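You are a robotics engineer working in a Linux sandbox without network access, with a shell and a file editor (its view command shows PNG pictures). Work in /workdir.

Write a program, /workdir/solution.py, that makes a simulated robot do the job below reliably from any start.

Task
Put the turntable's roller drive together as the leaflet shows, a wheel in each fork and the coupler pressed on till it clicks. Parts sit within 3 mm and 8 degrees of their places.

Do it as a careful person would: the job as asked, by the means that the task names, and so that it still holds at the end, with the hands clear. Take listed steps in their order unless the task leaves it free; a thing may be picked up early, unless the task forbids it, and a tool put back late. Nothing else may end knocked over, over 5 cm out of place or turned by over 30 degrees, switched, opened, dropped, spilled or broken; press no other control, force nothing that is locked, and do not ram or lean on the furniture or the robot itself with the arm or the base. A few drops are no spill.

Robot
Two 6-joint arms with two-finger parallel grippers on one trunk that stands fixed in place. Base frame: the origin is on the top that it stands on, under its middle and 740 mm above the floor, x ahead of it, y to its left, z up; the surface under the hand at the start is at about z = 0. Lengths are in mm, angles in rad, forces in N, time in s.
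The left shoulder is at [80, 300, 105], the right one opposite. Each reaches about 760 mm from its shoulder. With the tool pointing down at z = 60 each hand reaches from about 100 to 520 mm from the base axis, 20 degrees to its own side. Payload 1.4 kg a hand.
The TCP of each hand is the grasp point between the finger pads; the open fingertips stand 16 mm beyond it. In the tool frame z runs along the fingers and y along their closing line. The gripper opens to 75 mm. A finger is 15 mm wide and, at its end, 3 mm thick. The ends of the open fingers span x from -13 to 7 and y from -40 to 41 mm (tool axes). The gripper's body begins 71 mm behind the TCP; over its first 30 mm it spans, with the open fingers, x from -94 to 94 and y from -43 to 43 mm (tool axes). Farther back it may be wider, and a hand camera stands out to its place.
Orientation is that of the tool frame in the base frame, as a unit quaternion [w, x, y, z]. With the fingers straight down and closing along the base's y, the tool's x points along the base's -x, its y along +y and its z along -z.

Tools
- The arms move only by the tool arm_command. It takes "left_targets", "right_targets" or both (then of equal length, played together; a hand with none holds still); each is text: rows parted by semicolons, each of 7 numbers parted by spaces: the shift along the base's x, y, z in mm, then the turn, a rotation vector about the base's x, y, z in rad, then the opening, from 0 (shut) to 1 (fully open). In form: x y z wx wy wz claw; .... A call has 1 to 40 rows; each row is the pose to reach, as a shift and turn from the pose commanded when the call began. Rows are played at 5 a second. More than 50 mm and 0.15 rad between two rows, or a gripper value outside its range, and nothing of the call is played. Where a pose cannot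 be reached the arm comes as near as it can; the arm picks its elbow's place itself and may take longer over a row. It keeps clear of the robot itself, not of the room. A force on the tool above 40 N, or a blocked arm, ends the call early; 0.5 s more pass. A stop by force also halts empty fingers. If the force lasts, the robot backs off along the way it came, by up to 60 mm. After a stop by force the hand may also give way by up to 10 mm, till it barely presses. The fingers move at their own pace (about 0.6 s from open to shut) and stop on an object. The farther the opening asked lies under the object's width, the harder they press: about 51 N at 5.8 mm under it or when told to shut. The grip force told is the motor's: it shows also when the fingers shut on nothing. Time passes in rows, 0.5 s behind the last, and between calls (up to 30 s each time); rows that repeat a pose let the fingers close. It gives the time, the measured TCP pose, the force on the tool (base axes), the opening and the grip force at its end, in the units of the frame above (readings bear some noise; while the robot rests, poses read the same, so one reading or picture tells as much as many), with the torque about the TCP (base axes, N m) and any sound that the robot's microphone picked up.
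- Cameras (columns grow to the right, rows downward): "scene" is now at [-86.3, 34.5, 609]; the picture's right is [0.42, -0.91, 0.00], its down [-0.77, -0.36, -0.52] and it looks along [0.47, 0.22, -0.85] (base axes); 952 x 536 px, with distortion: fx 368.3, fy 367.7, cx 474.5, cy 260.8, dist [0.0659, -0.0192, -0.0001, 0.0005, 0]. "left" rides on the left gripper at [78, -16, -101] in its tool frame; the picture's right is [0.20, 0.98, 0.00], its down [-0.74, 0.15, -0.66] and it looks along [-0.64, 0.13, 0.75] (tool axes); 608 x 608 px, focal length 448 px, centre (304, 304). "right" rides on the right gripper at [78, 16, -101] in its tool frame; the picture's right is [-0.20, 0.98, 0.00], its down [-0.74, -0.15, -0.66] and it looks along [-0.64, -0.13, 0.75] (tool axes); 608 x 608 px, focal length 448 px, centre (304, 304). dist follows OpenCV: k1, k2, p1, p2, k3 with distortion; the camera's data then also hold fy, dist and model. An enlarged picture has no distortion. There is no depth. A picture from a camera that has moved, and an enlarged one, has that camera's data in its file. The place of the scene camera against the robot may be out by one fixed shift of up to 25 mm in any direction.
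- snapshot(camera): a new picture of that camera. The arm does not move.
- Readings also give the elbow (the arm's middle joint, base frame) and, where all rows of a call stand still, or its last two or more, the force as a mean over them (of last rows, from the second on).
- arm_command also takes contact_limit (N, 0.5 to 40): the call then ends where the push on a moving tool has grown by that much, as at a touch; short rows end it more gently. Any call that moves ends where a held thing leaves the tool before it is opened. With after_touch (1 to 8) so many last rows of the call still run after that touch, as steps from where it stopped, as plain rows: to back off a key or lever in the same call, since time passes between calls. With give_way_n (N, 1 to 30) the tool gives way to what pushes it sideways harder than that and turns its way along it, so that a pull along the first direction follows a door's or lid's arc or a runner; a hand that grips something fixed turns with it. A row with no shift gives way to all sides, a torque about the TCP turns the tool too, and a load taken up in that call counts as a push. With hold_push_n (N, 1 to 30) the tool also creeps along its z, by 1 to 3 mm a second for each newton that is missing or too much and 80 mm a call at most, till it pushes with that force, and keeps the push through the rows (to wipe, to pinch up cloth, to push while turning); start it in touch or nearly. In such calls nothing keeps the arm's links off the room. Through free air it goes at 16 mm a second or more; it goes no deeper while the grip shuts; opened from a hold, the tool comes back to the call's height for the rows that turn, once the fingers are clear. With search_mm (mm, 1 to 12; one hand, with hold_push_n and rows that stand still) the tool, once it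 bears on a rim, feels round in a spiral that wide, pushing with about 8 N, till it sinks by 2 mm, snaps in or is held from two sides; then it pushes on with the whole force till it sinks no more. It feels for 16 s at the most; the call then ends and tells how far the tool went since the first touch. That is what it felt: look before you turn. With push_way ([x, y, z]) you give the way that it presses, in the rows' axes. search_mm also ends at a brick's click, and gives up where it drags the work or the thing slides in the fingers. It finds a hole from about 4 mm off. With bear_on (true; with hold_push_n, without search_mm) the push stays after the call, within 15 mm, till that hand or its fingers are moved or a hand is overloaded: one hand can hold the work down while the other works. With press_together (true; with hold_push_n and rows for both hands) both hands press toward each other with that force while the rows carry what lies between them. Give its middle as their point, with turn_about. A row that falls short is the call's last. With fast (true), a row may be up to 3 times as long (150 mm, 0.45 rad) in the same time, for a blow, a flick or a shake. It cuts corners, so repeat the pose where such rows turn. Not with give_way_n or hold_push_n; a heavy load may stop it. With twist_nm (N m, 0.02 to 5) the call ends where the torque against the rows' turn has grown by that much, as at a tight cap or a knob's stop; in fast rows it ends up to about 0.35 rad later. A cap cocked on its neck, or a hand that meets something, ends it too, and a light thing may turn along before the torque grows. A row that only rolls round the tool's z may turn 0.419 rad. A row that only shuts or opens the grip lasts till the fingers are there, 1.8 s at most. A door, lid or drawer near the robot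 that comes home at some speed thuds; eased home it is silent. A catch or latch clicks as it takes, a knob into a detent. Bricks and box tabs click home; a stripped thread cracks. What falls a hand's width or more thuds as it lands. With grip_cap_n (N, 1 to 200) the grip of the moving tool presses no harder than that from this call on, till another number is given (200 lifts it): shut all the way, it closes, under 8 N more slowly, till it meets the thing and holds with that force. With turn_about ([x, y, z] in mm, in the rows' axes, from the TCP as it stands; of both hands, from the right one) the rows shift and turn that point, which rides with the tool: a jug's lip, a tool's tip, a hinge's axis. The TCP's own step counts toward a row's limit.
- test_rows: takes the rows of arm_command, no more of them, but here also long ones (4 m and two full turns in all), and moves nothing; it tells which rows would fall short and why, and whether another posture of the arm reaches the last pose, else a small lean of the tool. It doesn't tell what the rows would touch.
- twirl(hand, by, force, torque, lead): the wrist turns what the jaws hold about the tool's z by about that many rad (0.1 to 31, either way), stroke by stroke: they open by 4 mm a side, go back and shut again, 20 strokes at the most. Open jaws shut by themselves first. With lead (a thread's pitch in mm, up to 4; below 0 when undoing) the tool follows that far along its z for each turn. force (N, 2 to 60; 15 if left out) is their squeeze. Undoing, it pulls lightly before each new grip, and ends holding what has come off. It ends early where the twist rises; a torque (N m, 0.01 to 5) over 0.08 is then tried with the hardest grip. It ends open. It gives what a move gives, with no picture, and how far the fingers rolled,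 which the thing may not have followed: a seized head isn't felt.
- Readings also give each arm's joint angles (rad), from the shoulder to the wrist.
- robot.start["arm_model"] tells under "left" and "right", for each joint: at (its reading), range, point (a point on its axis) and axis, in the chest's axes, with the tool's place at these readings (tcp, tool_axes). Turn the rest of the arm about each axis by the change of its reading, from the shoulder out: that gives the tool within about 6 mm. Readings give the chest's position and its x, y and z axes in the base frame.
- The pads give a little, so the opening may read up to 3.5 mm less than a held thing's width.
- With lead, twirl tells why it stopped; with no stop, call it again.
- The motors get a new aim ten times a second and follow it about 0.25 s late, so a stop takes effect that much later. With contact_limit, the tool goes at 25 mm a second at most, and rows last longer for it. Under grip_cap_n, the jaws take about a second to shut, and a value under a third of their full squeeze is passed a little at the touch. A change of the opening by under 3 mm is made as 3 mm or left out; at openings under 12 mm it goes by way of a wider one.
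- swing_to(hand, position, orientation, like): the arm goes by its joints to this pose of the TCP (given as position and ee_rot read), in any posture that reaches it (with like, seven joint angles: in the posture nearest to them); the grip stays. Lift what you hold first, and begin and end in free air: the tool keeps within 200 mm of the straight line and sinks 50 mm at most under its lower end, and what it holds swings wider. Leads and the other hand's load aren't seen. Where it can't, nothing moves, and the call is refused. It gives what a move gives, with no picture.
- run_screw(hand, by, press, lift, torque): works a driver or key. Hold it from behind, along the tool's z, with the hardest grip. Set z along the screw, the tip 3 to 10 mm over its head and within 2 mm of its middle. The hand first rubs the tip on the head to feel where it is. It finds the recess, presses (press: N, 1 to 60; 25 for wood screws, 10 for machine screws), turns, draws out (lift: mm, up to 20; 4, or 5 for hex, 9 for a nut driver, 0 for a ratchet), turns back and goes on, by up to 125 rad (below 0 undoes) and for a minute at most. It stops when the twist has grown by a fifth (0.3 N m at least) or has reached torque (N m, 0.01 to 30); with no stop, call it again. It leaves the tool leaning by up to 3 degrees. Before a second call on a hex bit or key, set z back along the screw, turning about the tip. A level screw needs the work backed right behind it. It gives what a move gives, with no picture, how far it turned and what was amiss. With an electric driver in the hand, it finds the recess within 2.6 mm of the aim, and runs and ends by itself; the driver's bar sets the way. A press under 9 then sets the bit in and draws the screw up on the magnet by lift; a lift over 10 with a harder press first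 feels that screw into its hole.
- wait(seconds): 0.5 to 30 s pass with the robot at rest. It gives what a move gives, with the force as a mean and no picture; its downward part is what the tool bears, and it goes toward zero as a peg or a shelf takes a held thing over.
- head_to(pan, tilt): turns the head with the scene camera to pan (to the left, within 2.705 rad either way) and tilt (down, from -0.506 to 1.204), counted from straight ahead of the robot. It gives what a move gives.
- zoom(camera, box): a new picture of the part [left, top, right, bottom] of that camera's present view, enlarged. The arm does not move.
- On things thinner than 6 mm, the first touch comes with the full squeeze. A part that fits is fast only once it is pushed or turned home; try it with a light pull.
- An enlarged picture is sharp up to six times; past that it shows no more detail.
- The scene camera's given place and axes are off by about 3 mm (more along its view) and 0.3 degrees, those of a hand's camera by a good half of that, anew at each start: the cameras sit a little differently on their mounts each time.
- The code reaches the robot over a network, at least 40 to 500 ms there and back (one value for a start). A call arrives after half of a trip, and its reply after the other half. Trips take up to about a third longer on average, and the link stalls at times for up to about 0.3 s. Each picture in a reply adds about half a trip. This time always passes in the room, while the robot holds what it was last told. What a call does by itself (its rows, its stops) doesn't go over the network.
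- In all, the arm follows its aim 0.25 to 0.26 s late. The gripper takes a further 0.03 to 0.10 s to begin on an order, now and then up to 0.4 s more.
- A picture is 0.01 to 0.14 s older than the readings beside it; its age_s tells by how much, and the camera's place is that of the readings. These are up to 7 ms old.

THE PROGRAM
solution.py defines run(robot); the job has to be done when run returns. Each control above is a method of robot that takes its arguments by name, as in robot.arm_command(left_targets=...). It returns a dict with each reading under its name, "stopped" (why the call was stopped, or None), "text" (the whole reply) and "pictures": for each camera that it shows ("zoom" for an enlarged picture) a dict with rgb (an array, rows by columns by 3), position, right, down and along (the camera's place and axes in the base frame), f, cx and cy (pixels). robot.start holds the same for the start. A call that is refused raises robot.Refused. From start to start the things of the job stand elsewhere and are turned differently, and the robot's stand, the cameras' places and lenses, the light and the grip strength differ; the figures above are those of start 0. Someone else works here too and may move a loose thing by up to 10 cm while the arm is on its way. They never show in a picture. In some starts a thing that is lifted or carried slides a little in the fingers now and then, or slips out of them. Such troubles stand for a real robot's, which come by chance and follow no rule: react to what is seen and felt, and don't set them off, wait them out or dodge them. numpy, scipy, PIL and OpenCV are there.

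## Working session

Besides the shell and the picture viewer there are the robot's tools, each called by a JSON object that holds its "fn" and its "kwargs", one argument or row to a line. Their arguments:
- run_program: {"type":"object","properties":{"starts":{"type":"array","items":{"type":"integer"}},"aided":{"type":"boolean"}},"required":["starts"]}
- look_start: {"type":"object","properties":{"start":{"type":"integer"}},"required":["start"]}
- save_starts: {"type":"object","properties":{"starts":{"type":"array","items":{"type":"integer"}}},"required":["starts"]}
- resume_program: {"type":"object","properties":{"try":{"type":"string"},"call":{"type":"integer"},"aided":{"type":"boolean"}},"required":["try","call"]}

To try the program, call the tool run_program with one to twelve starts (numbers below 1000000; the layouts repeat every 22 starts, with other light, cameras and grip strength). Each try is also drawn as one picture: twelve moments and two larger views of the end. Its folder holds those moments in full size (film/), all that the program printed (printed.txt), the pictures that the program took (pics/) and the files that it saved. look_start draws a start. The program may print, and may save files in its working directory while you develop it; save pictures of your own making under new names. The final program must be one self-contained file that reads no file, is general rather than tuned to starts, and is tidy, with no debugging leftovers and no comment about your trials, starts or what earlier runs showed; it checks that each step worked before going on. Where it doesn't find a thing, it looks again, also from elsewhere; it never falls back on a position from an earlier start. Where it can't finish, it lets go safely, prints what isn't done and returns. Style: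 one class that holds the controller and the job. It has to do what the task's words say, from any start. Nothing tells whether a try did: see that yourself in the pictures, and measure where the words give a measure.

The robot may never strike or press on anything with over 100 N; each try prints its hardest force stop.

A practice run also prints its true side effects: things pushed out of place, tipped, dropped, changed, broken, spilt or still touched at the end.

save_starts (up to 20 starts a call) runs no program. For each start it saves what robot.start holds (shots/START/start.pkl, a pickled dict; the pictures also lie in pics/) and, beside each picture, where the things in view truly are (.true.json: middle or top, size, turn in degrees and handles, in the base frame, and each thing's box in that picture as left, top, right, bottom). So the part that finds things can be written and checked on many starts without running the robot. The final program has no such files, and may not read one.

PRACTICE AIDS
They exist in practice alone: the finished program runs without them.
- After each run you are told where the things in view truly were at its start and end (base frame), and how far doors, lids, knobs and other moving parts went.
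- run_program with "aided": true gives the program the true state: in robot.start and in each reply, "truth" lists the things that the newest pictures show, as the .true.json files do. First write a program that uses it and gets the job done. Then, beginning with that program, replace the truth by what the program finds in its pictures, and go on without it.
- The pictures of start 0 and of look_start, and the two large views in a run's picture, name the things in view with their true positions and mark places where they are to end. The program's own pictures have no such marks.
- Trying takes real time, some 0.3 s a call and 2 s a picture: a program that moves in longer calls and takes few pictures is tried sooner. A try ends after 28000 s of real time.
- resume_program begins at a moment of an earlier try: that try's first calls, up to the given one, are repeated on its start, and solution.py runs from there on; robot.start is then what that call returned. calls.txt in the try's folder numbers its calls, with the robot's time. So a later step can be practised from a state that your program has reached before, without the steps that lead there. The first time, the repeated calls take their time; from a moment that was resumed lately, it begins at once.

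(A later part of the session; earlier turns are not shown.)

```bash
cd /workdir; cat src/f_job.py; cat dev/hooks.py; cat dev/mk.sh dev/lg.sh
```

```text
    # ------------------------------------------------------------ handling

    def visit(self, arm, tools, hover=HOVER, extra=0):
        """Travels to above the least awkward of the tool poses; returns which it is."""
        costs, postures = self.rate(arm, tools, arm.width, hover)
        best = np.argmin(costs + extra)
        if np.isinf((costs + extra)[best]):
            raise RuntimeError(f"the {arm.side} arm has no clear posture for its next step")
        self.travel(arm, postures[best])
        return best

    def seats(self, kind, number):
        """The poses that a part may end in."""
        if kind is WHEEL:
            return self.plinth @ self.guide @ THIRDS[number] @ shift(79.95, 0, -2) @ kind.likeness
        return self.plinth @ (shift(z=13) if kind is GUIDE else shift(z=23) @ turn("z", -90)) @ kind.likeness

    def plan_grasp(self, arm, kind, pose, seats):
        """The least awkward grasp: its cost, the tool's pose in the part's frame, and the posture above it."""
        holds = pairs(turn(kind.axis, np.arange(0, 360, 10)), turn("y", np.arange(-180, 180, 7.5))) @ DOWN @ inv(PINCH)
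        pose = shift(z=max(0, -underside(kind, pose))) @ pose
        tools = pose @ holds
        lift = (underside(kind, pose) + kind.tip_floor - carry(tools, finger_points(kind.width + 12))[..., 2].min(1)).clip(0)
        keep = (lean(tools) < 48) & (np.abs(tools[:, 2, 1]) < 0.37) & (lift < 5)
        tools = shift(z=lift[keep]) @ tools[keep]
        holds = inv(pose) @ tools
        costs, postures = self.rate(arm, tools, kind.width + 12)
        costs += 3 * lift[keep] + skew(kind, inv(holds)) ** 2 / 20 + 40 * np.abs(tools[:, 2, 1])
        costs += 2 * np.abs(postures[:, 5] - posture_of(arm)[5])
        if arm is self.main:
            onward = self.rate(arm, pairs(seats, holds), kind.width)[0].reshape(len(seats), -1).min(0)
            costs += np.minimum(onward, 50)
        best = np.argmin(costs)
        return costs[best], holds[best], postures[best]

    def descend(self, arm, aim, stages):
        """Comes down toward the tool pose that `aim` measures anew after each move, and returns that pose.

        A stage is a height over the pose and the leeway allowed there."""
        goal = aim()
        for height, leeway in stages:
            for attempt in range(10):
                if miss_of(arm, shift(z=height) @ goal, leeway) < 1 + attempt / 8:
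                    break
                self.reach(arm, shift(z=height) @ goal, leeway)
                goal = aim()
            else:
                raise RuntimeError("the hand does not come to its mark")
        return goal

    def settle(self, arm, kind, pose):
        """Puts a part's measured pose into its usual form, and learns from it if it lies plainly on the table."""
        if kind is WHEEL:
            pose = squared(pose, (0, 0, 1))
        if angle(pose[2, 2]) < 9 and abs(underside(kind, pose)) < 20:
            pose = self.learn(arm, pose, underside(kind, pose), kind.spread) @ pose
        return pose

    def pick(self, arm, kind, pose, seats):
        """Grasps the part that was seen at that pose, and lifts it."""
        self.grip(arm, kind.width + 14 if arm.calibrated else FULL_OPENING)
        for _ in range(4):
            cost, hold, posture = self.plan_grasp(arm, kind, pose, seats)
            if np.isinf(cost):
                raise RuntimeError(f"the {arm.side} hand has no way to grasp the {kind.name}")
            self.travel(arm, posture)
            if not arm.calibrated:
                self.calibrate(arm)
                self.grip(arm, kind.width + 14)
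            view = self.picture(arm)
            pose = self.spot(kind, view, arm, near=pose[:3, 3])
            if pose is None:
                raise RuntimeError(f"the {kind.name} is no longer where it was seen")
            pose = self.settle(arm, kind, pose)
            cost, hold, posture = self.plan_grasp(arm, kind, pose, seats)
            if np.isfinite(cost) and np.abs(posture - posture_of(arm)).max() < 0.2:
                break
        else:
            raise RuntimeError(f"the hand does not come over the {kind.name}")

        def aim():
            nonlocal pose
            view.camera = tool_of(arm) @ arm.eye
            pose, support = fit([self.close_up(view, arm, pose[:3, 3], kind.reach + 10)], kind, pose, 3, 2)
            if support < 0.6:
                raise RuntimeError(f"the {kind.name} is no longer where it was seen")
            pose = self.settle(arm, kind, pose)
            return pose @ hold

        self.descend(arm, aim, ((22, (4, 4, 5)), (0, (1.8, 2.5, 1.3))))
        held = inv(tool_of(arm)) @ pose
        self.grip(arm, 0, grip_cap_n=GRIP_FORCE)
        if abs(arm.width - kind.width + 1) > 4:
            raise RuntimeError(f"the fingers did not close on the {kind.name}")
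        arm.load = Record(kind=kind, held=shift(y=-held[1, 3]) @ held)
        self.rise(arm, 42)
        self.see_load(arm, view)

    def see_load(self, arm, view):
        """Measures how the part now lies in the fingers; returns the enlarged view of it."""
        kind, tool = arm.load.kind, tool_of(arm)
        view.camera = tool @ arm.eye
        pose = tool @ arm.load.held
        close = self.close_up(view, arm, pose[:3, 3], kind.reach + 12)
        best = fit([close], kind, pose, (2, 0.3, 2) if kind is WHEEL else 2, 3, reach=2)
        if best[1] < 0.7:
            trials = tool @ pairs(shift(*block((-4, 0, 4), (0,), (-3, 0, 3, 6)).T) @ PINCH, turn("y", [-20, 0, 20]))
            trials = trials @ inv(PINCH) @ arm.load.held
            best = max([best] + [fit([close], kind, trial, 3, 8) for trial in match(close, kind, trials, 0, 2)[:5]],
                       key=lambda r: r[1])
        if best[1] < 0.5:
            raise RuntimeError(f"the {kind.name} is not to be made out in the fingers")
        arm.load.held = inv(tool) @ best[0]
        if kind is WHEEL:
            arm.load.held = squared(arm.load.held, (0, 0, -1))
        return close

    def release(self, arm):
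        """Opens the fingers a little and rises clear."""
        opening, arm.load = arm.load.kind.width + 10, None
        self.grip(arm, opening)
        self.rise(arm, 48)

    def set_down(self, arm):
        """Stands the held part, as upright as the arm allows, on a bare spot that suits the main arm."""
        kind = arm.load.kind
        self.read(self.robot.head_to(pan=0.35 * np.sign(self.main.points[0, 1]), tilt=1.05))
        blue, shown = plan_view(self.picture(), "blue", 0)
        room = cv2.distanceTransform(np.uint8((blue > 0.6) & (shown > 0)), cv2.DIST_L2, 5)[::10, ::10] * CELL
        spots = TABLE_GRID[::10, ::10]
        fuss = (np.abs(norm(spots[..., :2] - self.main.points[0, :2], axis=-1) - 330) / 6
                + norm(spots[..., :2] - tool_of(arm)[:2, 3], axis=-1) / 15 + (kind.reach + 70 - room).clip(0) / 2)
        order = np.argsort(np.where(room > kind.reach + 25, fuss, np.inf), axis=None)[:25]
        spots, fuss = spots.reshape(-1, 3)[order], fuss.ravel()[order]
        poses = pairs(shift(*spots.T) @ shift(z=-underside(kind, np.eye(4))), turn("z", np.arange(0, 360, 30)))
        onward = self.rate(self.main, poses @ DOWN @ inv(PINCH), kind.width + 12)[0].reshape(len(spots), -1)
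        onward = np.minimum(onward, np.roll(onward, 6, 1)) if kind is WHEEL else np.tile(onward.min(1)[:, None], 12)
        tools = poses @ inv(arm.load.held)
        goal = tools[self.visit(arm, tools, 40, (onward + fuss[:, None]).ravel())]
        self.reach(arm, shift(z=10) @ goal, (3, 3, 3))
        self.follow(arm, solve(arm, shift(z=[-3]) @ goal, posture_of(arm)[None])[0], pace=4)
        self.release(arm)

    def fetch(self, kind, seats):
        """Ends with a part of that kind held squarely in the main hand, by way of the table if need be."""
        for _ in range(5):
            pose = self.find(kind)
            if kind is WHEEL:
                pose = squared(pose, (0, 0, 1))
            arm = min(self.arms, key=lambda arm: self.plan_grasp(arm, kind, pose, seats)[0] + 70 * (arm is not self.main))
            if arm is not self.main:
                self.park(self.main)
            self.pick(arm, kind, pose, seats)
            if arm is self.main and skew(kind, arm.load.held) < 17:
                return
            self.set_down(arm)
            self.park(arm)
        raise RuntimeError(f"the {kind.name} does not come squarely into the hand")

    def see_guide(self, views):
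        """Measures how the guide lies on the floor of the dish, where it may have turned about the boss."""
        def measure(guess):
            return fit(views, GUIDE, guess, (1.5, 1.5, 0.001), (0.001, 0.001, 3), reach=4)

        pose, support = measure(self.plinth @ self.guide)
        if support < 0.7:
            trials = match(views[0], GUIDE, self.plinth @ self.guide @ turn("z", np.arange(-57, 60, 3)), 0, 2)
            pose, support = max([(pose, support)] + [measure(trial) for trial in trials[:2]], key=lambda r: r[1])
        if support < 0.45:
            raise RuntimeError("the roller guide is not where it was put")
        self.guide = inv(self.plinth) @ pose

    def insert(self, kind, number):
        """Brings the held part to its seat and lets go of it there."""
        arm = self.main
        which = self.visit(arm, self.seats(kind, number) @ inv(arm.load.held))

        def aim():
            view = self.see_plinth(arm)
            close = self.see_load(arm, view)
            if kind is WHEEL:
                self.see_guide([without(part, solids_of(kind), tool_of(arm) @ arm.load.held) for part in (view, close)])
            return self.seats(kind, number)[which] @ inv(arm.load.held)

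        brink = kind.stages[-1][0]
        for x, y in ((0, 0), (0, 0), (0.8, 0), (-0.8, 0), (0, 0.8), (0, -0.8)):
            goal = self.descend(arm, lambda: aim() @ shift(x, y), kind.stages[-1:] if x or y else kind.stages)
            self.ease(arm, shift(z=brink - 8) @ goal)
            if (tool_of(arm) - goal)[2, 3] < brink - 5.5:
                if kind is COUPLER:
                    aim()
                    self.press(arm, goal)
                    aim()
                    break
                self.follow(arm, [self.posture_for(arm, shift(z=-1) @ goal)], pace=4)
                if (tool_of(arm) - aim())[2, 3] < 3.5:
                    break
            self.follow(arm, [self.posture_for(arm, shift(z=brink + 1) @ goal)])
        else:
            raise RuntimeError(f"the {kind.name} does not go into its place")
        self.release(arm)

    def press(self, arm, goal):
        for force in (5, 12, 20, 30):
            reply = self.play(arm, np.tile(arm.reading if arm.command is None else arm.command, (15, 1)), hold_push_n=force)
            print(reply["text"])
            if "click" in reply["text"]:
                break

    def is_seated(self, kind, number):
        """Looks from where the hand is whether the part sits in its place."""
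        arm = self.main
        view = self.see_plinth(arm)
        if kind is WHEEL:
            self.see_guide([view])
        seat = self.seats(kind, number)[0]
        close = self.close_up(view, arm, seat[:3, 3], kind.reach + 15)
        pose, support = fit([close], kind, seat, 2, 4)
        off = inv(seat) @ pose
        print(kind.name, number, 'support', support, difference(np.eye(4), off) * [-1, -1, -1, -57, -57, -57])
        if support < 0.45 or norm(off[:3, 3]) > 2 or skew(kind, DOWN @ off) > 6:
            return False
        if kind is GUIDE:
            self.guide = shift(z=13) @ turn("z", heading(inv(self.plinth) @ pose))
        self.seated[kind.name, number] = inv(self.plinth) @ pose
        return True

    def let_go(self):
        for arm in self.arms:
            if arm.load:
                self.set_down(arm)
            elif tool_of(arm)[2, 3] < 95:
                self.rise(arm, 40)

    # ------------------------------------------------------------ the job

    def run(self):
        for arm in self.arms:
            self.park(arm, np.degrees(-arm.reading[0]) * np.sign(arm.points[0, 1]))
        for _ in range(12):
            left = [(kind, number) for kind, number in STEPS if (kind.name, number) not in self.seated]
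            if not left:
                break
            kind, number = left[0]
            try:
                self.let_go()
                if self.plinth is None:
                    self.find_plinth()
                self.fetch(kind, self.seats(kind, number))
                self.insert(kind, number)
                self.is_seated(kind, number)
            except RuntimeError as trouble:
                print(trouble)
        self.park(self.main)


def run(robot):
    Assembler(robot).run()


# ======== development hooks (not part of the final program)
import os, time, traceback, pickle
np.set_printoptions(precision=2, suppress=True, linewidth=220)
LOG = open('log.txt', 'w', buffering=1); os.makedirs('ov', exist_ok=True)
STATE = Record(n=0, t=0, call=0, pic=0, truth=None, t0=time.time())
MAXTROUBLE = 2
def log(*a): print('[%d %.0fs]' % (STATE.call, STATE.t), *a, file=LOG)
def pz(T): return '%s h%.1f t%s' % (T[:3, 3], heading(T), np.degrees(T[:2, 2]))
_fit, _make_view = fit, make_view
def make_view(picture, camera, white):
    v = _make_view(picture, camera, white); v.call = STATE.call; j = STATE.job
    CAMS[v.call] = dict(camera=camera, white=white, plinth=j.plinth, guide=j.guide, leaflet=j.leaflet, arms={a.side: (tool_of(a), a.width, a.load and (a.load.kind.name, a.load.held)) for a in j.arms})
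    return v
CAMS = {}
def overlay(views, kind, pose, tag):
    ims = []
    for v in views:
        im = np.ascontiguousarray(np.clip((v.rgb[..., ::-1] / 255.) ** .7 * 290, 0, 255).astype('uint8'))
        im[v.hidden > 0] = im[v.hidden > 0] * .8 + (40, 0, 0)
        for tone, pts, _ in outline(v, kind, pose, 3):
            for u in project(v, carry(pose, pts)): cv2.circle(im, tuple(np.int32(u * 16)), 10, (0, 255, 0), -1, cv2.LINE_AA, 4)
        cv2.putText(im, tag, (5, 20), 0, .6, (0, 255, 255), 2); ims.append(im)
    cv2.imwrite('ov/%04d_%s.jpg' % (views[-1].call, getattr(kind, 'name', 'fingers').split()[-1]), np.hstack(ims))
BEST = {}
def fit(views, kind, pose, *a, **k):
    out = _fit(views, kind, pose, *a, **k); name = getattr(kind, 'name', 'fingers')
    key = (views[-1].call, name)
    if out[1] > BEST.get(key, -1):
        BEST[key] = out[1]; overlay(views, kind, out[0], '%d %s %.2f' % (key[0], name, out[1]))
        d = difference(out[0], pose)
        if out[1] > .25: log('   fit', name, '%.2f' % out[1], pz(out[0]), 'moved', d[:3], np.degrees(d[3:]))
    return out
class Spy:
    def __init__(s, r): s.r = r; s.start = r.start; s.Refused = r.Refused
    def __getattr__(s, name):
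        def call(**k):
            STATE.call += 1
            try: r = getattr(s.r, name)(**k)
            except s.Refused as e: log('REFUSED', name, e); raise
            STATE.t = r.get('time_s', STATE.t)
            if r.get('truth'):
                STATE.truth = r['truth']; th = r['truth']['things'] if isinstance(r['truth'], dict) else r['truth']
                txt = ' '.join('%s%s%d/%d' % (t['name'].split()[-1][:3], [int(x) for x in t['centre']], t['yaw'], t['tilt']) for t in th if t['name'] not in ('leaflet', 'wheel rest'))
                if name == 'snapshot': log('   TRUTH', txt)
            extra = [l for l in r['text'].split('\n') if l and not l.startswith(('time_s', 'left_', 'right_', 'chest', 'head pan', 'left joints', 'right joints'))] if name not in ('snapshot', 'zoom') else []
            if extra or r.get('stopped'): log('   REPLY', name, r.get('stopped'), extra)
            STATE.last = r if 'time_s' in r else getattr(STATE, 'last', None)
            return r
        return call
def wrap(name, show=None):
    f = getattr(Assembler, name)
    def g(self, *a, **k):
        if not show: log(name, *[getattr(x, 'side', None) or getattr(x, 'name', None) or (x if np.isscalar(x) else '') for x in a])
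        try: r = f(self, *a, **k)
        except RuntimeError as e:
            if not getattr(e, 'seen', 0):
                log('!! TROUBLE in', name, e); e.seen = 1; STATE.n += 1
                if STATE.n > MAXTROUBLE: raise KeyboardInterrupt
            raise
        if show: show(self, r, *a, **k)
        return r
    setattr(Assembler, name, g)
for n in ('park', 'find_plinth', 'find', 'pick', 'release', 'set_down', 'fetch', 'insert', 'press', 'calibrate', 'descend', 'let_go'): wrap(n)
MOVES = []
def show_ease(self, r, arm, goal):
    log('   ease', arm.side[0], 'err', (inv(goal @ PINCH) @ tool_of(arm) @ PINCH)[:3, 3] * [1, 1, -1], 'dq', (-r * 1e3).round(0), 'trim', (arm.trim * 1e3).round(0), 'F', STATE.last[arm.side + '_wrist_force'])
wrap('ease', show_ease)
def show_follow(self, r, arm, postures, pace=30):
    d = difference(tool_of(arm) @ PINCH, tool_of(arm, np.array(postures[-1])) @ PINCH)
    log('   follow', arm.side[0], (tool_of(arm) @ PINCH)[:3, 3], 'err', d[:3], 'dq', ((posture_of(arm) - postures[-1]) * 1e3).round(0), 'F', STATE.last[arm.side + '_wrist_force'], 'w', arm.width)
wrap('follow', show_follow)
_play = Assembler.play
def play(self, arm, commands, **o):
    b = (arm.side, arm.reading.copy(), None if arm.command is None else arm.command.copy(), np.array(commands))
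    r = _play(self, arm, commands, **o); MOVES.append(b + (arm.reading.copy(), STATE.call, r[arm.side + '_wrist_force'], r[arm.side + '_ft_torque'])); return r
Assembler.play = play
wrap('grip', lambda self, r, arm, o, **k: log('grip', arm.side, o, '->', arm.width, STATE.last[arm.side + '_gripper_force']))
wrap('plan_grasp', lambda self, r, arm, kind, pose, seats: log('   plan', arm.side, 'cost %.1f' % r[0], 'lean %.0f' % lean(pose @ r[1]), 'q', r[2]))
wrap('see_load', lambda self, r, arm, view: log('   held', arm.load.held[:3, 3], np.degrees(difference(arm.load.held @ DOWN, np.eye(4))[3:]), 'skew %.1f' % skew(arm.load.kind, arm.load.held)))
wrap('see_plinth', lambda self, r, arm, **k: log('   bias', np.degrees(arm.bias), 'plinth', pz(self.plinth)))
wrap('is_seated', lambda self, r, kind, n: log('SEATED', kind.name, n, r))
_descend = Assembler.descend
def descend(self, arm, aim, stages):
    def aim2():
        g = aim(); log('   AIM', (inv(g @ PINCH) @ tool_of(arm) @ PINCH)[:3, 3] * [1, 1, -1], np.degrees(difference(tool_of(arm), g)[3:])); return g
    return _descend(self, arm, aim2, stages)
Assembler.descend = descend
def run(robot):
    job = Assembler(Spy(robot)); STATE.job = job
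    try: job.run()
    except KeyboardInterrupt: print('dev stop')
    except Exception: log(traceback.format_exc()); raise
    finally:
        pickle.dump((robot.start['arm_model'], MOVES), open('moves.pkl', 'wb')); pickle.dump(CAMS, open('cams.pkl', 'wb')); log('END real %.0f s, cpu %.0f' % (time.time() - STATE.t0, time.process_time()))
#!/bin/bash
# builds dev/job.py from the parts; with "dev" adds the logging hooks to solution.py
cd /workdir; cat src/[a-f]_*.py > dev/job.py
if [ "$1" = dev ]; then cat dev/job.py dev/hooks.py > solution.py; elif [ "$1" = final ]; then cp dev/job.py solution.py; fi
#!/bin/bash
# lg.sh RUN from to [grep -v pattern]
awk -v a=$2 -v b=$3 '{n=substr($1,2)+0; if (n>=a && n<=b) print}' /workdir/runs/$1/log.txt | grep -Ev "${4:-TRUTH}" | sed 's/  */ /g; s/\[ /[/g; s/ \]/]/g' | cut -c1-160
```

```bash
cd /workdir; ls runs; dev/lg.sh 015_start1 0 2000 'TRUTH|fit |bias|held' | head -230
```

```text
002_start1
004_start1
005_start1
006_start3
007_start3
008_start3
008_start4
008_start5
008_start7
009_start3
010_start3
011_start1
012_start1
012_start3
013_start1
013_start3
014_start1
015_start1
015_start3
[0 0s] park left 62.10862499218124
[2 7s] follow l [148.28 466.75 113.96] err [-0.27 -0.74 0.46] dq [4. -2. -0. 3. 3. -2.] F [0.8, 1.6, 0.6] w 75.0
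[2 7s] park right 0.5156620156177408
[4 12s] follow r [246.77 -302.83 113.59] err [-2.62 -1.12 0.09] dq [-5. -5. 5. 6. 0. -5.] F [0.4, 0.1, -0.5] w 75.0
[4 12s] let_go
[4 12s] find_plinth
[6 18s] follow l [287.78 345.09 118.03] err [-1.18 -0.9 -0.47] dq [-1. 2. 1. 4. -5. -1.] F [-2.1, -0.6, -0.8] w 75.0
[6 18s] calibrate left
[9 18s] fetch roller guide 
[9 18s] find roller guide
[13 18s] park right 0
[13 18s] park left 50
[14 28s] follow l [182.3 445.48 114.25] err [0.59 0.31 0.75] dq [2. -7. 1. -4. 0. 0.] F [0.6, 1.6, 0.5] w 75.0
[16 28s] plan left cost 3.9 lean 0 q [-0.77 0.92 0.68 1.5 1.58 -0.02]
[16 28s] plan right cost inf lean 45 q [1.08 1.29 0.56 1.25 0.58 0.67]
[16 28s] pick left roller guide 
[17 31s] grip left 53.9 -> 54.1 0.1
[17 31s] plan left cost 3.9 lean 0 q [-0.77 0.92 0.68 1.5 1.58 -0.02]
[18 38s] follow l [374.67 609.56 66.23] err [-0.59 0.6 3.07] dq [-3. -14. 11. -7. -2. -1.] F [-2.2, -2.2, -1.2] w 54.1
[20 38s] plan left cost 3.4 lean 1 q [-0.8 0.88 0.76 1.49 1.57 -0.04]
[20 38s] descend left 
[21 38s] AIM [-11.89 -9.84 49.83] [1.04 -0.99 0.43]
[22 42s] follow l [355.96 609.7 33.37] err [-0.23 -0.13 -2.74] dq [0. 7. -1. -0. 1. 1.] F [1.8, 2.7, 0.9] w 54.1
[23 42s] AIM [0.43 -1.83 17.28] [0.12 -0.05 -0.21]
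[24 44s] follow l [356.47 611.87 17.48] err [1.18 0.84 2.98] dq [-0. -4. -6. 2. -3. -2.] F [0.2, -1.1, 0.6] w 54.1
[25 49s] ease l err [0.09 -0.28 -1.16] dq [-0. 1. 3. -3. -3. -2.] trim [0. -4. 0. 0. 0. 0.] F [0.8, -0.7, -0.2]
[26 49s] AIM [-0.67 1.33 -0.75] [0.19 -0.3 -0.01]
[27 51s] grip left 0 -> 38.8 21.9
[28 53s] follow l [357.85 612.3 61.13] err [1.46 -0.34 3.58] dq [3. -7. -4. 2. -0. 0.] F [0.2, -0.7, 0.9] w 38.8
[29 53s] insert roller guide 0
[30 62s] follow l [323.78 362.88 99.8] err [-1.51 0.85 0.22] dq [-4. 0. -1. 5. 0. -6.] F [0.4, -0.2, 0.2] w 38.8
[30 62s] descend left 
[32 62s] AIM [1.73 -1.04 51.68] [0.12 -0.16 -1.05]
[33 65s] follow l [325.79 365.76 83.3] err [-0.02 0.21 1.91] dq [-1. -7. -1. 1. -1. -1.] F [0.0, -1.1, 0.3] w 38.8
[35 65s] AIM [0.87 -1.34 33.97] [0.17 -0.34 -0.34]
[36 68s] follow l [326.44 368.49 70.05] err [0.98 1.01 1.6] dq [-2. -6. -1. -3. 1. -1.] F [1.4, 0.7, 0.3] w 38.8
[37 71s] ease l err [0.24 0.72 -0.25] dq [0. -4. 5. -3. 3. -1.] trim [0. -5. -1. 2. 2. 1.] F [-0.4, 0.7, -0.1]
[39 71s] AIM [-0.42 0.52 18.87] [0.12 -0.1 0.11]
[40 78s] ease l err [-0.28 0.19 -0.13] dq [1. 0. -0. -1. 3. 0.] trim [0. -3. -4. 3. 0. 2.] F [-0.8, -0.4, -0.3]
[41 79s] follow l [325.8 367.1 49.97] err [0.56 0.18 1.54] dq [-1. -3. -3. 3. -2. 0.] F [0.1, -0.3, 0.4] w 38.8
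[43 79s] release left
[44 82s] grip left 49.9 -> 49.8 0.1
[45 84s] follow l [325.34 367.3 97.87] err [-0.16 -0.06 -0.16] dq [0. 1. -1. 1. 0. -0.] F [0.0, -0.8, -2.0] w 49.8
[47 84s] SEATED roller guide 0 True
[47 84s] let_go
[47 84s] fetch wheel 
[47 84s] find wheel
[49 84s] plan left cost 3.8 lean 0 q [0.71 0.41 1.54 1.19 1.56 1.47]
[49 84s] plan right cost 0.3 lean 0 q [0.9 0.77 0.97 1.41 1.57 0.14]
[49 84s] pick left wheel 
[50 90s] grip left 36 -> 35.0 0.0
[50 90s] plan left cost 3.8 lean 0 q [0.71 0.41 1.54 1.19 1.56 1.47]
[51 96s] follow l [308. 22.89 63.69] err [-1.98 -1.24 2.66] dq [2. -7. 0. 3. -8. 2.] F [-2.1, 1.9, -0.5] w 35.0
[53 96s] plan left cost 2.2 lean 1 q [0.7 0.42 1.52 1.2 1.55 1.44]
[53 96s] descend left 
[54 96s] AIM [4.78 3.12 53.5] [-0.11 -0.28 1.39]
[55 100s] follow l [311.53 21.48 36.37] err [-1.42 -1.53 3.64] dq [4. -8. -3. 6. -2. 6.] F [-0.1, -1.1, 0.3] w 35.0
[56 100s] AIM [4.34 -0.38 25.23] [-0.14 -0.32 -0.22]
[57 101s] follow l [312.49 22.7 35.69] err [-1.62 -1.62 2.61] dq [7. -6. -2. 4. 2. 4.] F [-0.9, 0.3, 1.5] w 35.0
[58 101s] AIM [2.86 -0.2 24.74] [-0.09 -0.21 -0.12]
[59 104s] follow l [314.68 25.34 13.69] err [0.51 0.94 2.71] dq [-2. -9. 1. 2. 1. -2.] F [0.0, -0.7, 0.2] w 35.0
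[60 108s] ease l err [0.43 -0.62 2.6] dq [2. -4. -6. 6. 1. 1.] trim [0. -3. -4. 3. 0. 2.] F [0.0, 0.5, 0.2]
[61 108s] AIM [-0.08 -1.18 1.96] [-0.16 -0.09 0.08]
[62 112s] ease l err [-0.64 -0.78 -0.6] dq [-2. 3. -2. -1. -2. 3.] trim [-1. -1. -1. -0. -0. 1.] F [0.4, 0.0, -0.4]
[63 112s] AIM [-1.57 -0.87 -0.32] [-0.01 0.05 0.43]
[64 115s] grip left 0 -> 20.9 21.3
[65 116s] follow l [313.82 25.98 49.98] err [-0.73 1.36 -2.72] dq [-2. 7. 1. 3. -1. -2.] F [0.1, 0.3, -0.6] w 20.9
[66 116s] insert wheel 0
[67 123s] follow l [404.38 381.13 95.71] err [-0.41 1.9 1.19] dq [-3. -1. -4. 4. 5. -2.] F [0.3, 0.4, -0.1] w 20.9
[67 123s] descend left 
[69 123s] AIM [0.7 -1.03 52.12] [0.53 -0.12 0.02]
[70 126s] follow l [406.58 382.04 72.12] err [0.92 -0.87 1.38] dq [4. -6. 2. -4. 4. 6.] F [-0.1, -1.0, 0.3] w 20.9
[72 126s] AIM [-0.9 -1.12 27.96] [0.27 -0.28 0.18]
[73 129s] follow l [406.12 382.83 62.96] err [0.29 -0.35 1.79] dq [2. -3. -3. 3. 4. 6.] F [-0.5, -0.1, 1.6] w 20.9
[74 132s] ease l err [0.02 -0.31 -0.47] dq [2. 0. 2. -2. 4. 4.] trim [0. -2. -0. 0. 1. -0.] F [1.1, -0.5, -0.1]
[76 132s] AIM [-0.46 0.73 15.29] [0.09 0.19 0.44]
[77 139s] ease l err [0.26 0.27 0.24] dq [-2. -2. 2. -1. -2. -1.] trim [-1. -3. -1. 1. -1. -2.] F [0.4, -0.1, -0.5]
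[78 140s] follow l [405.76 382.63 44.93] err [-0.08 0.65 1.27] dq [-2. -5. 1. -1. 0. -1.] F [1.4, 0.8, 1.9] w 20.9
[80 140s] release left
[81 143s] grip left 32 -> 32.0 0.1
[82 145s] follow l [403.27 381.31 91.21] err [-2.52 -0.47 -1.94] dq [-0. -4. 14. -3. -0. -2.] F [-0.9, -0.1, -1.5] w 32.0
[84 145s] SEATED wheel 0 True
[84 145s] let_go
[84 145s] fetch wheel 
[84 145s] find wheel
[86 145s] plan left cost 1.9 lean 0 q [0.73 -0.07 2.11 1.11 1.57 0.02]
[86 145s] plan right cost 11.8 lean 0 q [1.17 0.88 0.78 1.48 1.56 1.88]
[86 145s] pick left wheel 
[87 150s] grip left 36 -> 35.9 0.1
[87 150s] plan left cost 1.9 lean 0 q [0.73 -0.07 2.11 1.11 1.57 0.02]
[88 153s] follow l [208.35 165.67 63.07] err [-0.11 0.63 2.04] dq [-7. -7. -2. 6. -8. -10.] F [2.1, -0.8, 0.2] w 35.9
[90 153s] plan left cost 1.7 lean 0 q [0.74 -0.07 2.1 1.11 1.57 -0.01]
[90 153s] descend left 
[91 153s] AIM [4.51 -0.41 51.03] [-0.1 0.6 1.74]
[92 157s] follow l [210.17 163.91 34.8] err [-1.17 0.53 1.31] dq [1. -4. -1. 8. -1. -1.] F [1.3, -0.5, 0.4] w 35.9
[93 157s] AIM [0.51 -0.69 24.21] [-0.17 -0.07 0.15]
[94 160s] follow l [210.81 164.37 11.48] err [-0.27 0.36 0.77] dq [-3. -7. 3. 0. -3. -3.] F [0.2, -0.3, 0.5] w 35.9
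[95 160s] AIM [0.89 -0.71 0.72] [-0.15 0.12 -0.44]
[96 162s] grip left 0 -> 21.1 21.5
[97 164s] follow l [209.77 167.11 52.8] err [-0.66 1.8 0.15] dq [-4. -1. 1. 6. -0. -2.] F [-0.3, 0.5, -0.2] w 21.1
[98 164s] insert wheel 1
[100 176s] follow l [272.86 433.6 93.73] err [-1.6 0.03 -1.52] dq [1. -1. 8. -3. 6. 2.] F [-0.7, -0.4, -0.6] w 21.1
[100 176s] descend left 
[102 176s] AIM [3.85 3.24 47.85] [0.45 0.15 -0.37]
[103 178s] follow l [273.28 428.63 71.36] err [0.25 -0.1 -0.05] dq [0. -3. 3. -3. -1. -3.] F [-0.4, 0.6, 1.9] w 21.1
[105 178s] AIM [1.56 -0.41 26.09] [0.01 -0.07 0.18]
[106 181s] follow l [274.11 428.1 61.55] err [-0.21 0.24 -0.09] dq [-0. 1. 0. 0. 2. 0.] F [-0.3, 0.1, 0.6] w 21.1
[108 181s] AIM [-0.19 -0.08 16.21] [0.15 0.13 -0.15]
[109 188s] ease l err [0.03 0.74 0.42] dq [-1. -1. -1. -1. -1. -7.] trim [-1. -3. -1. 1. -1. -2.] F [0.0, 0.0, 0.0]
[110 189s] follow l [274.04 428.21 45.26] err [-0.24 0.09 0.95] dq [-1. -5. 0. 1. -1. -1.] F [-1.1, -1.0, 2.0] w 21.1
[112 189s] release left
[113 192s] grip left 32 -> 32.0 0.1
[114 194s] follow l [274.42 428.65 93.1] err [-1.11 -0.41 -0.14] dq [-0. -5. 5. -0. -0. -2.] F [1.1, -0.6, -1.1] w 32.0
[116 194s] SEATED wheel 1 True
[116 194s] let_go
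[116 194s] fetch wheel 
[116 194s] find wheel
[123 194s] park right 0
[123 194s] park left 50
[124 207s] follow l [180.79 444.89 113.96] err [-0.92 -0.27 0.46] dq [-1. -2. 0. 3. 0. -5.] F [0.9, 0.4, 1.2] w 32.0
[126 207s] plan left cost 7.6 lean 1 q [-0.59 0.75 0.87 1.49 1.57 -0.19]
[126 207s] plan right cost inf lean 46 q [1.27 1.11 0.67 0.77 2.13 0.74]
[126 207s] pick left wheel 
[127 210s] grip left 36 -> 36.0 0.1
[127 210s] plan left cost 7.6 lean 1 q [-0.59 0.75 0.87 1.49 1.57 -0.19]
[128 215s] follow l [397.2 535.46 97.11] err [0.06 -0.51 2.13] dq [1. -13. 13. -9. -1. -3.] F [-1.2, -0.8, -0.8] w 36.0
[132 215s] !! TROUBLE in pick the wheel is no longer where it was seen
[132 215s] let_go
[132 215s] fetch wheel 
[132 215s] find wheel
[139 215s] park right 0
[139 215s] park left 50
[140 230s] follow l [183.05 446.99 114.19] err [1.34 1.82 0.69] dq [1. 1. -5. -4. 0. -5.] F [-0.1, -0.6, -0.1] w 36.0
[159 241s] park right 0
[159 241s] park left -50
[160 253s] follow l [181.36 154.66 114.68] err [-0.35 -0.18 1.18] dq [-3. -7. 0. -0. -7. -7.] F [0.5, -0.4, 0.6] w 36.0
[181 267s] park right -45
[182 276s] follow r [193.41 -164.5 113.94] err [-0.48 1.51 0.44] dq [-0. 0. -2. -0. -7. 5.] F [-0.7, 0.3, 0.7] w 75.0
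[182 276s] park left 0
[183 279s] follow l [249.65 301.64 113.19] err [0.25 1.64 -0.31] dq [-3. 3. -1. -0. 7. 5.] F [-0.5, 0.3, -0.4] w 36.0
[187 279s] plan left cost 5.1 lean 0 q [-0.35 -0.05 1.94 1.24 1.57 -1.19]
[187 279s] plan right cost inf lean 45 q [1.1 1.12 0.61 1.25 0.55 -0.04]
[187 279s] pick left wheel 
[188 284s] grip left 36 -> 36.0 0.1
[188 284s] plan left cost 5.1 lean 0 q [-0.35 -0.05 1.94 1.24 1.57 -1.19]
[189 290s] follow l [273.67 421.24 95.07] err [-0.56 -0.57 0.07] dq [-1. -1. 0. 2. -3. -0.] F [-1.0, -1.4, -0.9] w 36.0
[192 290s] !! TROUBLE in pick the wheel is no longer where it was seen
[192 290s] let_go
[192 290s] fetch wheel 
[192 290s] find wheel
[199 290s] park right 0
[200 301s] follow r [247.78 -301.3 113.75] err [-1.62 -1.3 0.25] dq [-2. -7. 5. 2. 3. -9.] F [-0.5, 0.7, -0.4] w 75.0
[200 301s] park left 50
[201 307s] follow l [181.49 444.61 114.51] err [-0.22 -0.55 1.01] dq [3. -4. -1. 3. 2. 2.] F [1.0, 0.7, -0.1] w 36.0
[220 320s] park right 0
[220 320s] park left -50
[221 331s] follow l [179.11 154.43 113.89] err [-2.6 -0.41 0.39] dq [6. -7. 4. 1. -7. -3.] F [0.7, 0.0, -0.6] w 36.0
[242 345s] park right -45
[243 354s] follow r [194.45 -163.74 114.64] err [0.57 2.28 1.14] dq [-1. 2. -7. -0. -7. 5.] F [2.2, 0.3, 0.7] w 75.0
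[243 354s] park left 0
[244 357s] follow l [249.4 301.18 112.99] err [0. 1.18 -0.51] dq [2. 3. 0. -0. 9. 2.] F [1.0, -0.3, -0.2] w 36.0
[248 357s] plan left cost 5.1 lean 0 q [-0.35 -0.04 1.94 1.24 1.57 -1.19]
[248 357s] plan right cost inf lean 45 q [1.1 1.12 0.6 1.25 0.55 -0.04]
[248 357s] pick left wheel 
[249 362s] grip left 36 -> 36.0 0.1
[249 362s] plan left cost 5.1 lean 0 q [-0.35 -0.04 1.94 1.24 1.57 -1.19]
[250 368s] follow l [274.41 422.47 96.04] err [-0.1 0.13 1.02] dq [-0. -5. 0. 0. 0. -2.] F [-0.2, -0.9, 0.1] w 36.0
[253 368s] !! TROUBLE in pick the wheel is no longer where it was seen
[253 368s] END real 396 s, cpu 35
```

```bash
cd /workdir; dev/lg.sh 015_start1 116 132 'XXX' ; ls runs/015_start1/ov | tail -80 | tr '\n' ' '; python dev/cat.py 015_start1 3 116 126 130 131 187 191; cat dev/cat.py dev/rep.py
```

```text
[116 194s] fit wheel 0.65 [271.36 425.1 44.45] h132.2 t[6.65 6.16] moved [0.42 0.19 -0.6] [-6.14 6.7 0.05]
[116 194s] SEATED wheel 1 True
[116 194s] let_go
[116 194s] fetch wheel 
[116 194s] find wheel
[117 194s] TRUTH pli[323, 360, 30]-80/0 gui[311, 373, 42]43/0 whe[400, 379, 45]13/4 whe[268, 419, 45]-47/5 cou[394, 78, 9]179/0
[120 194s] fit wheel 0.25 [142.78 326.39 21.65] h112.1 t[-1.07 2.4] moved [-3.72 -5.61 10.65] [-2.5 -0.81 12.1]
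[122 194s] fit wheel 0.30 [417.7 414.53 46.18] h130.2 t[-2.25 0.56] moved [-1.8 -1.47 1.18] [-0.76 -2.19 10.26]
[122 194s] fit wheel 0.32 [411.81 410.79 52.49] h132.1 t[2.43 2.99] moved [-6.19 -5.21 7.49] [-3.15 2.22 -7.87]
[123 194s] park right 0
[123 194s] park left 50
[124 207s] follow l [180.79 444.89 113.96] err [-0.92 -0.27 0.46] dq [-1. -2. 0. 3. 0. -5.] F [0.9, 0.4, 1.2] w 32.0
[125 207s] TRUTH pli[323, 360, 30]-80/0 gui[311, 373, 42]43/0 whe[400, 379, 45]13/4 whe[268, 419, 45]-47/5 cou[394, 78, 9]179/0
[126 207s] fit wheel 0.66 [418.1 549.03 28.6] h23.2 t[5.62 2.69] moved [-17.9 -10.97 17.6] [-2.54 5.7 3.23]
[126 207s] plan left cost 7.6 lean 1 q [-0.59 0.75 0.87 1.49 1.57 -0.19]
[126 207s] plan right cost inf lean 46 q [1.27 1.11 0.67 0.77 2.13 0.74]
[126 207s] pick left wheel 
[127 210s] grip left 36 -> 36.0 0.1
[127 210s] plan left cost 7.6 lean 1 q [-0.59 0.75 0.87 1.49 1.57 -0.19]
[128 215s] follow l [397.2 535.46 97.11] err [0.06 -0.51 2.13] dq [1. -13. 13. -9. -1. -3.] F [-1.2, -0.8, -0.8] w 36.0
[129 215s] TRUTH pli[323, 360, 30]-80/0 gui[311, 373, 42]43/0 whe[400, 379, 45]13/4 whe[268, 419, 45]-47/5 cou[394, 78, 9]179/0
[130 215s] fit wheel 0.39 [362.26 491.48 154.81] h-173.5 t[-30.01 -1.84] moved [-63.24 7.98 110.8] [-2.5 24.29 5.29]
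[131 215s] fit wheel 0.25 [397.27 482.48 102.52] h-65.6 t[33.71 -10.47] moved [-49.23 4.98 92.52] [-34.54 -3.49 -16.04]
[132 215s] fit wheel 0.41 [369.69 480.79 142.41] h-171.6 t[-27.16 0.31] moved [-58.81 18.29 98.4] [-5.25 27.68 5.34]
[132 215s] fit wheel 0.43 [369.53 481.14 142.58] h-171.7 t[-2.36 -53.92] moved [-60.47 17.14 98.58] [27.35 47.71 -1.96]
[132 215s] !! TROUBLE in pick the wheel is no longer where it was seen
[132 215s] let_go
[132 215s] fetch wheel 
[132 215s] find wheel
0136_wheel.jpg 0137_wheel.jpg 0138_wheel.jpg 0139_wheel.jpg 0142_wheel.jpg 0143_wheel.jpg 0146_wheel.jpg 0147_wheel.jpg 0148_wheel.jpg 0149_wheel.jpg 0150_wheel.jpg 0151_wheel.jpg 0154_wheel.jpg 0155_wheel.jpg 0156_wheel.jpg 0157_wheel.jpg 0158_wheel.jpg 0159_wheel.jpg 0162_wheel.jpg 0163_wheel.jpg 0164_wheel.jpg 0165_wheel.jpg 0168_wheel.jpg 0169_wheel.jpg 0170_wheel.jpg 0171_wheel.jpg 0172_wheel.jpg 0173_wheel.jpg 0176_wheel.jpg 0177_wheel.jpg 0178_wheel.jpg 0179_wheel.jpg 0180_wheel.jpg 0181_wheel.jpg 0185_wheel.jpg 0186_wheel.jpg 0187_wheel.jpg 0191_wheel.jpg 0192_wheel.jpg 0194_wheel.jpg 0195_wheel.jpg 0196_wheel.jpg 0197_wheel.jpg 0198_wheel.jpg 0199_wheel.jpg 0203_wheel.jpg 0204_wheel.jpg 0207_wheel.jpg 0208_wheel.jpg 0209_wheel.jpg 0210_wheel.jpg 0211_wheel.jpg 0212_wheel.jpg 0215_wheel.jpg 0216_wheel.jpg 0217_wheel.jpg 0218_wheel.jpg 0219_wheel.jpg 0220_wheel.jpg 0223_wheel.jpg 0224_wheel.jpg 0225_wheel.jpg 0226_wheel.jpg 0229_wheel.jpg 0230_wheel.jpg 0231_wheel.jpg 0232_wheel.jpg 0233_wheel.jpg 0234_wheel.jpg 0237_wheel.jpg 0238_wheel.jpg 0239_wheel.jpg 0240_wheel.jpg 0241_wheel.jpg 0242_wheel.jpg 0246_wheel.jpg 0247_wheel.jpg 0248_wheel.jpg 0252_wheel.jpg 0253_wheel.jpg import sys,cv2,numpy as np,glob
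# usage: cat.py RUN cols name...   (names are overlay prefixes); writes dev/a.png
run,cols=sys.argv[1],int(sys.argv[2]); ims=[]
for n in sys.argv[3:]:
    for f in sorted(glob.glob(f'/workdir/runs/{run}/ov/{n.zfill(4) if n.isdigit() else n}*')):
        im=cv2.imread(f); im=cv2.resize(im,(int(im.shape[1]*608/im.shape[0]),608))
        ims+= [im[:,:608],im[:,608:]] if im.shape[1]==1216 else [im[:,(im.shape[1]-608)//2:][:,:608]]
while len(ims)%cols: ims.append(ims[0]*0)
cv2.imwrite('/workdir/dev/a.png',np.vstack([np.hstack(ims[i:i+cols]) for i in range(0,len(ims),cols)]))
import sys,glob,json,pickle,os; sys.path.insert(0,'/workdir/dev')
from job import *
import job as J
np.set_printoptions(precision=2,suppress=True,linewidth=200)
def pics(run):
    calls=[l.split() for l in open(f'/workdir/runs/{run}/calls.txt')]
    n=[int(c[0]) for c in calls if c[3] in('snapshot','zoom')]
    fs=sorted((f for f in glob.glob(f'/workdir/runs/{run}/pics/*.png') if not os.path.basename(f).startswith('000')),key=lambda f:int(os.path.basename(f).split('_')[0]))
    assert len(n)==len(fs),(len(n),len(fs)); return dict(zip(n,fs))
def pic(f):
    p=json.load(open(f[:-4]+'.json')); p['rgb']=cv2.imread(f)[...,::-1].copy(); return p
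def pz(T): return '%s h%.1f t%s' % (T[:3, 3], heading(T), np.degrees(T[:2, 2]))
```

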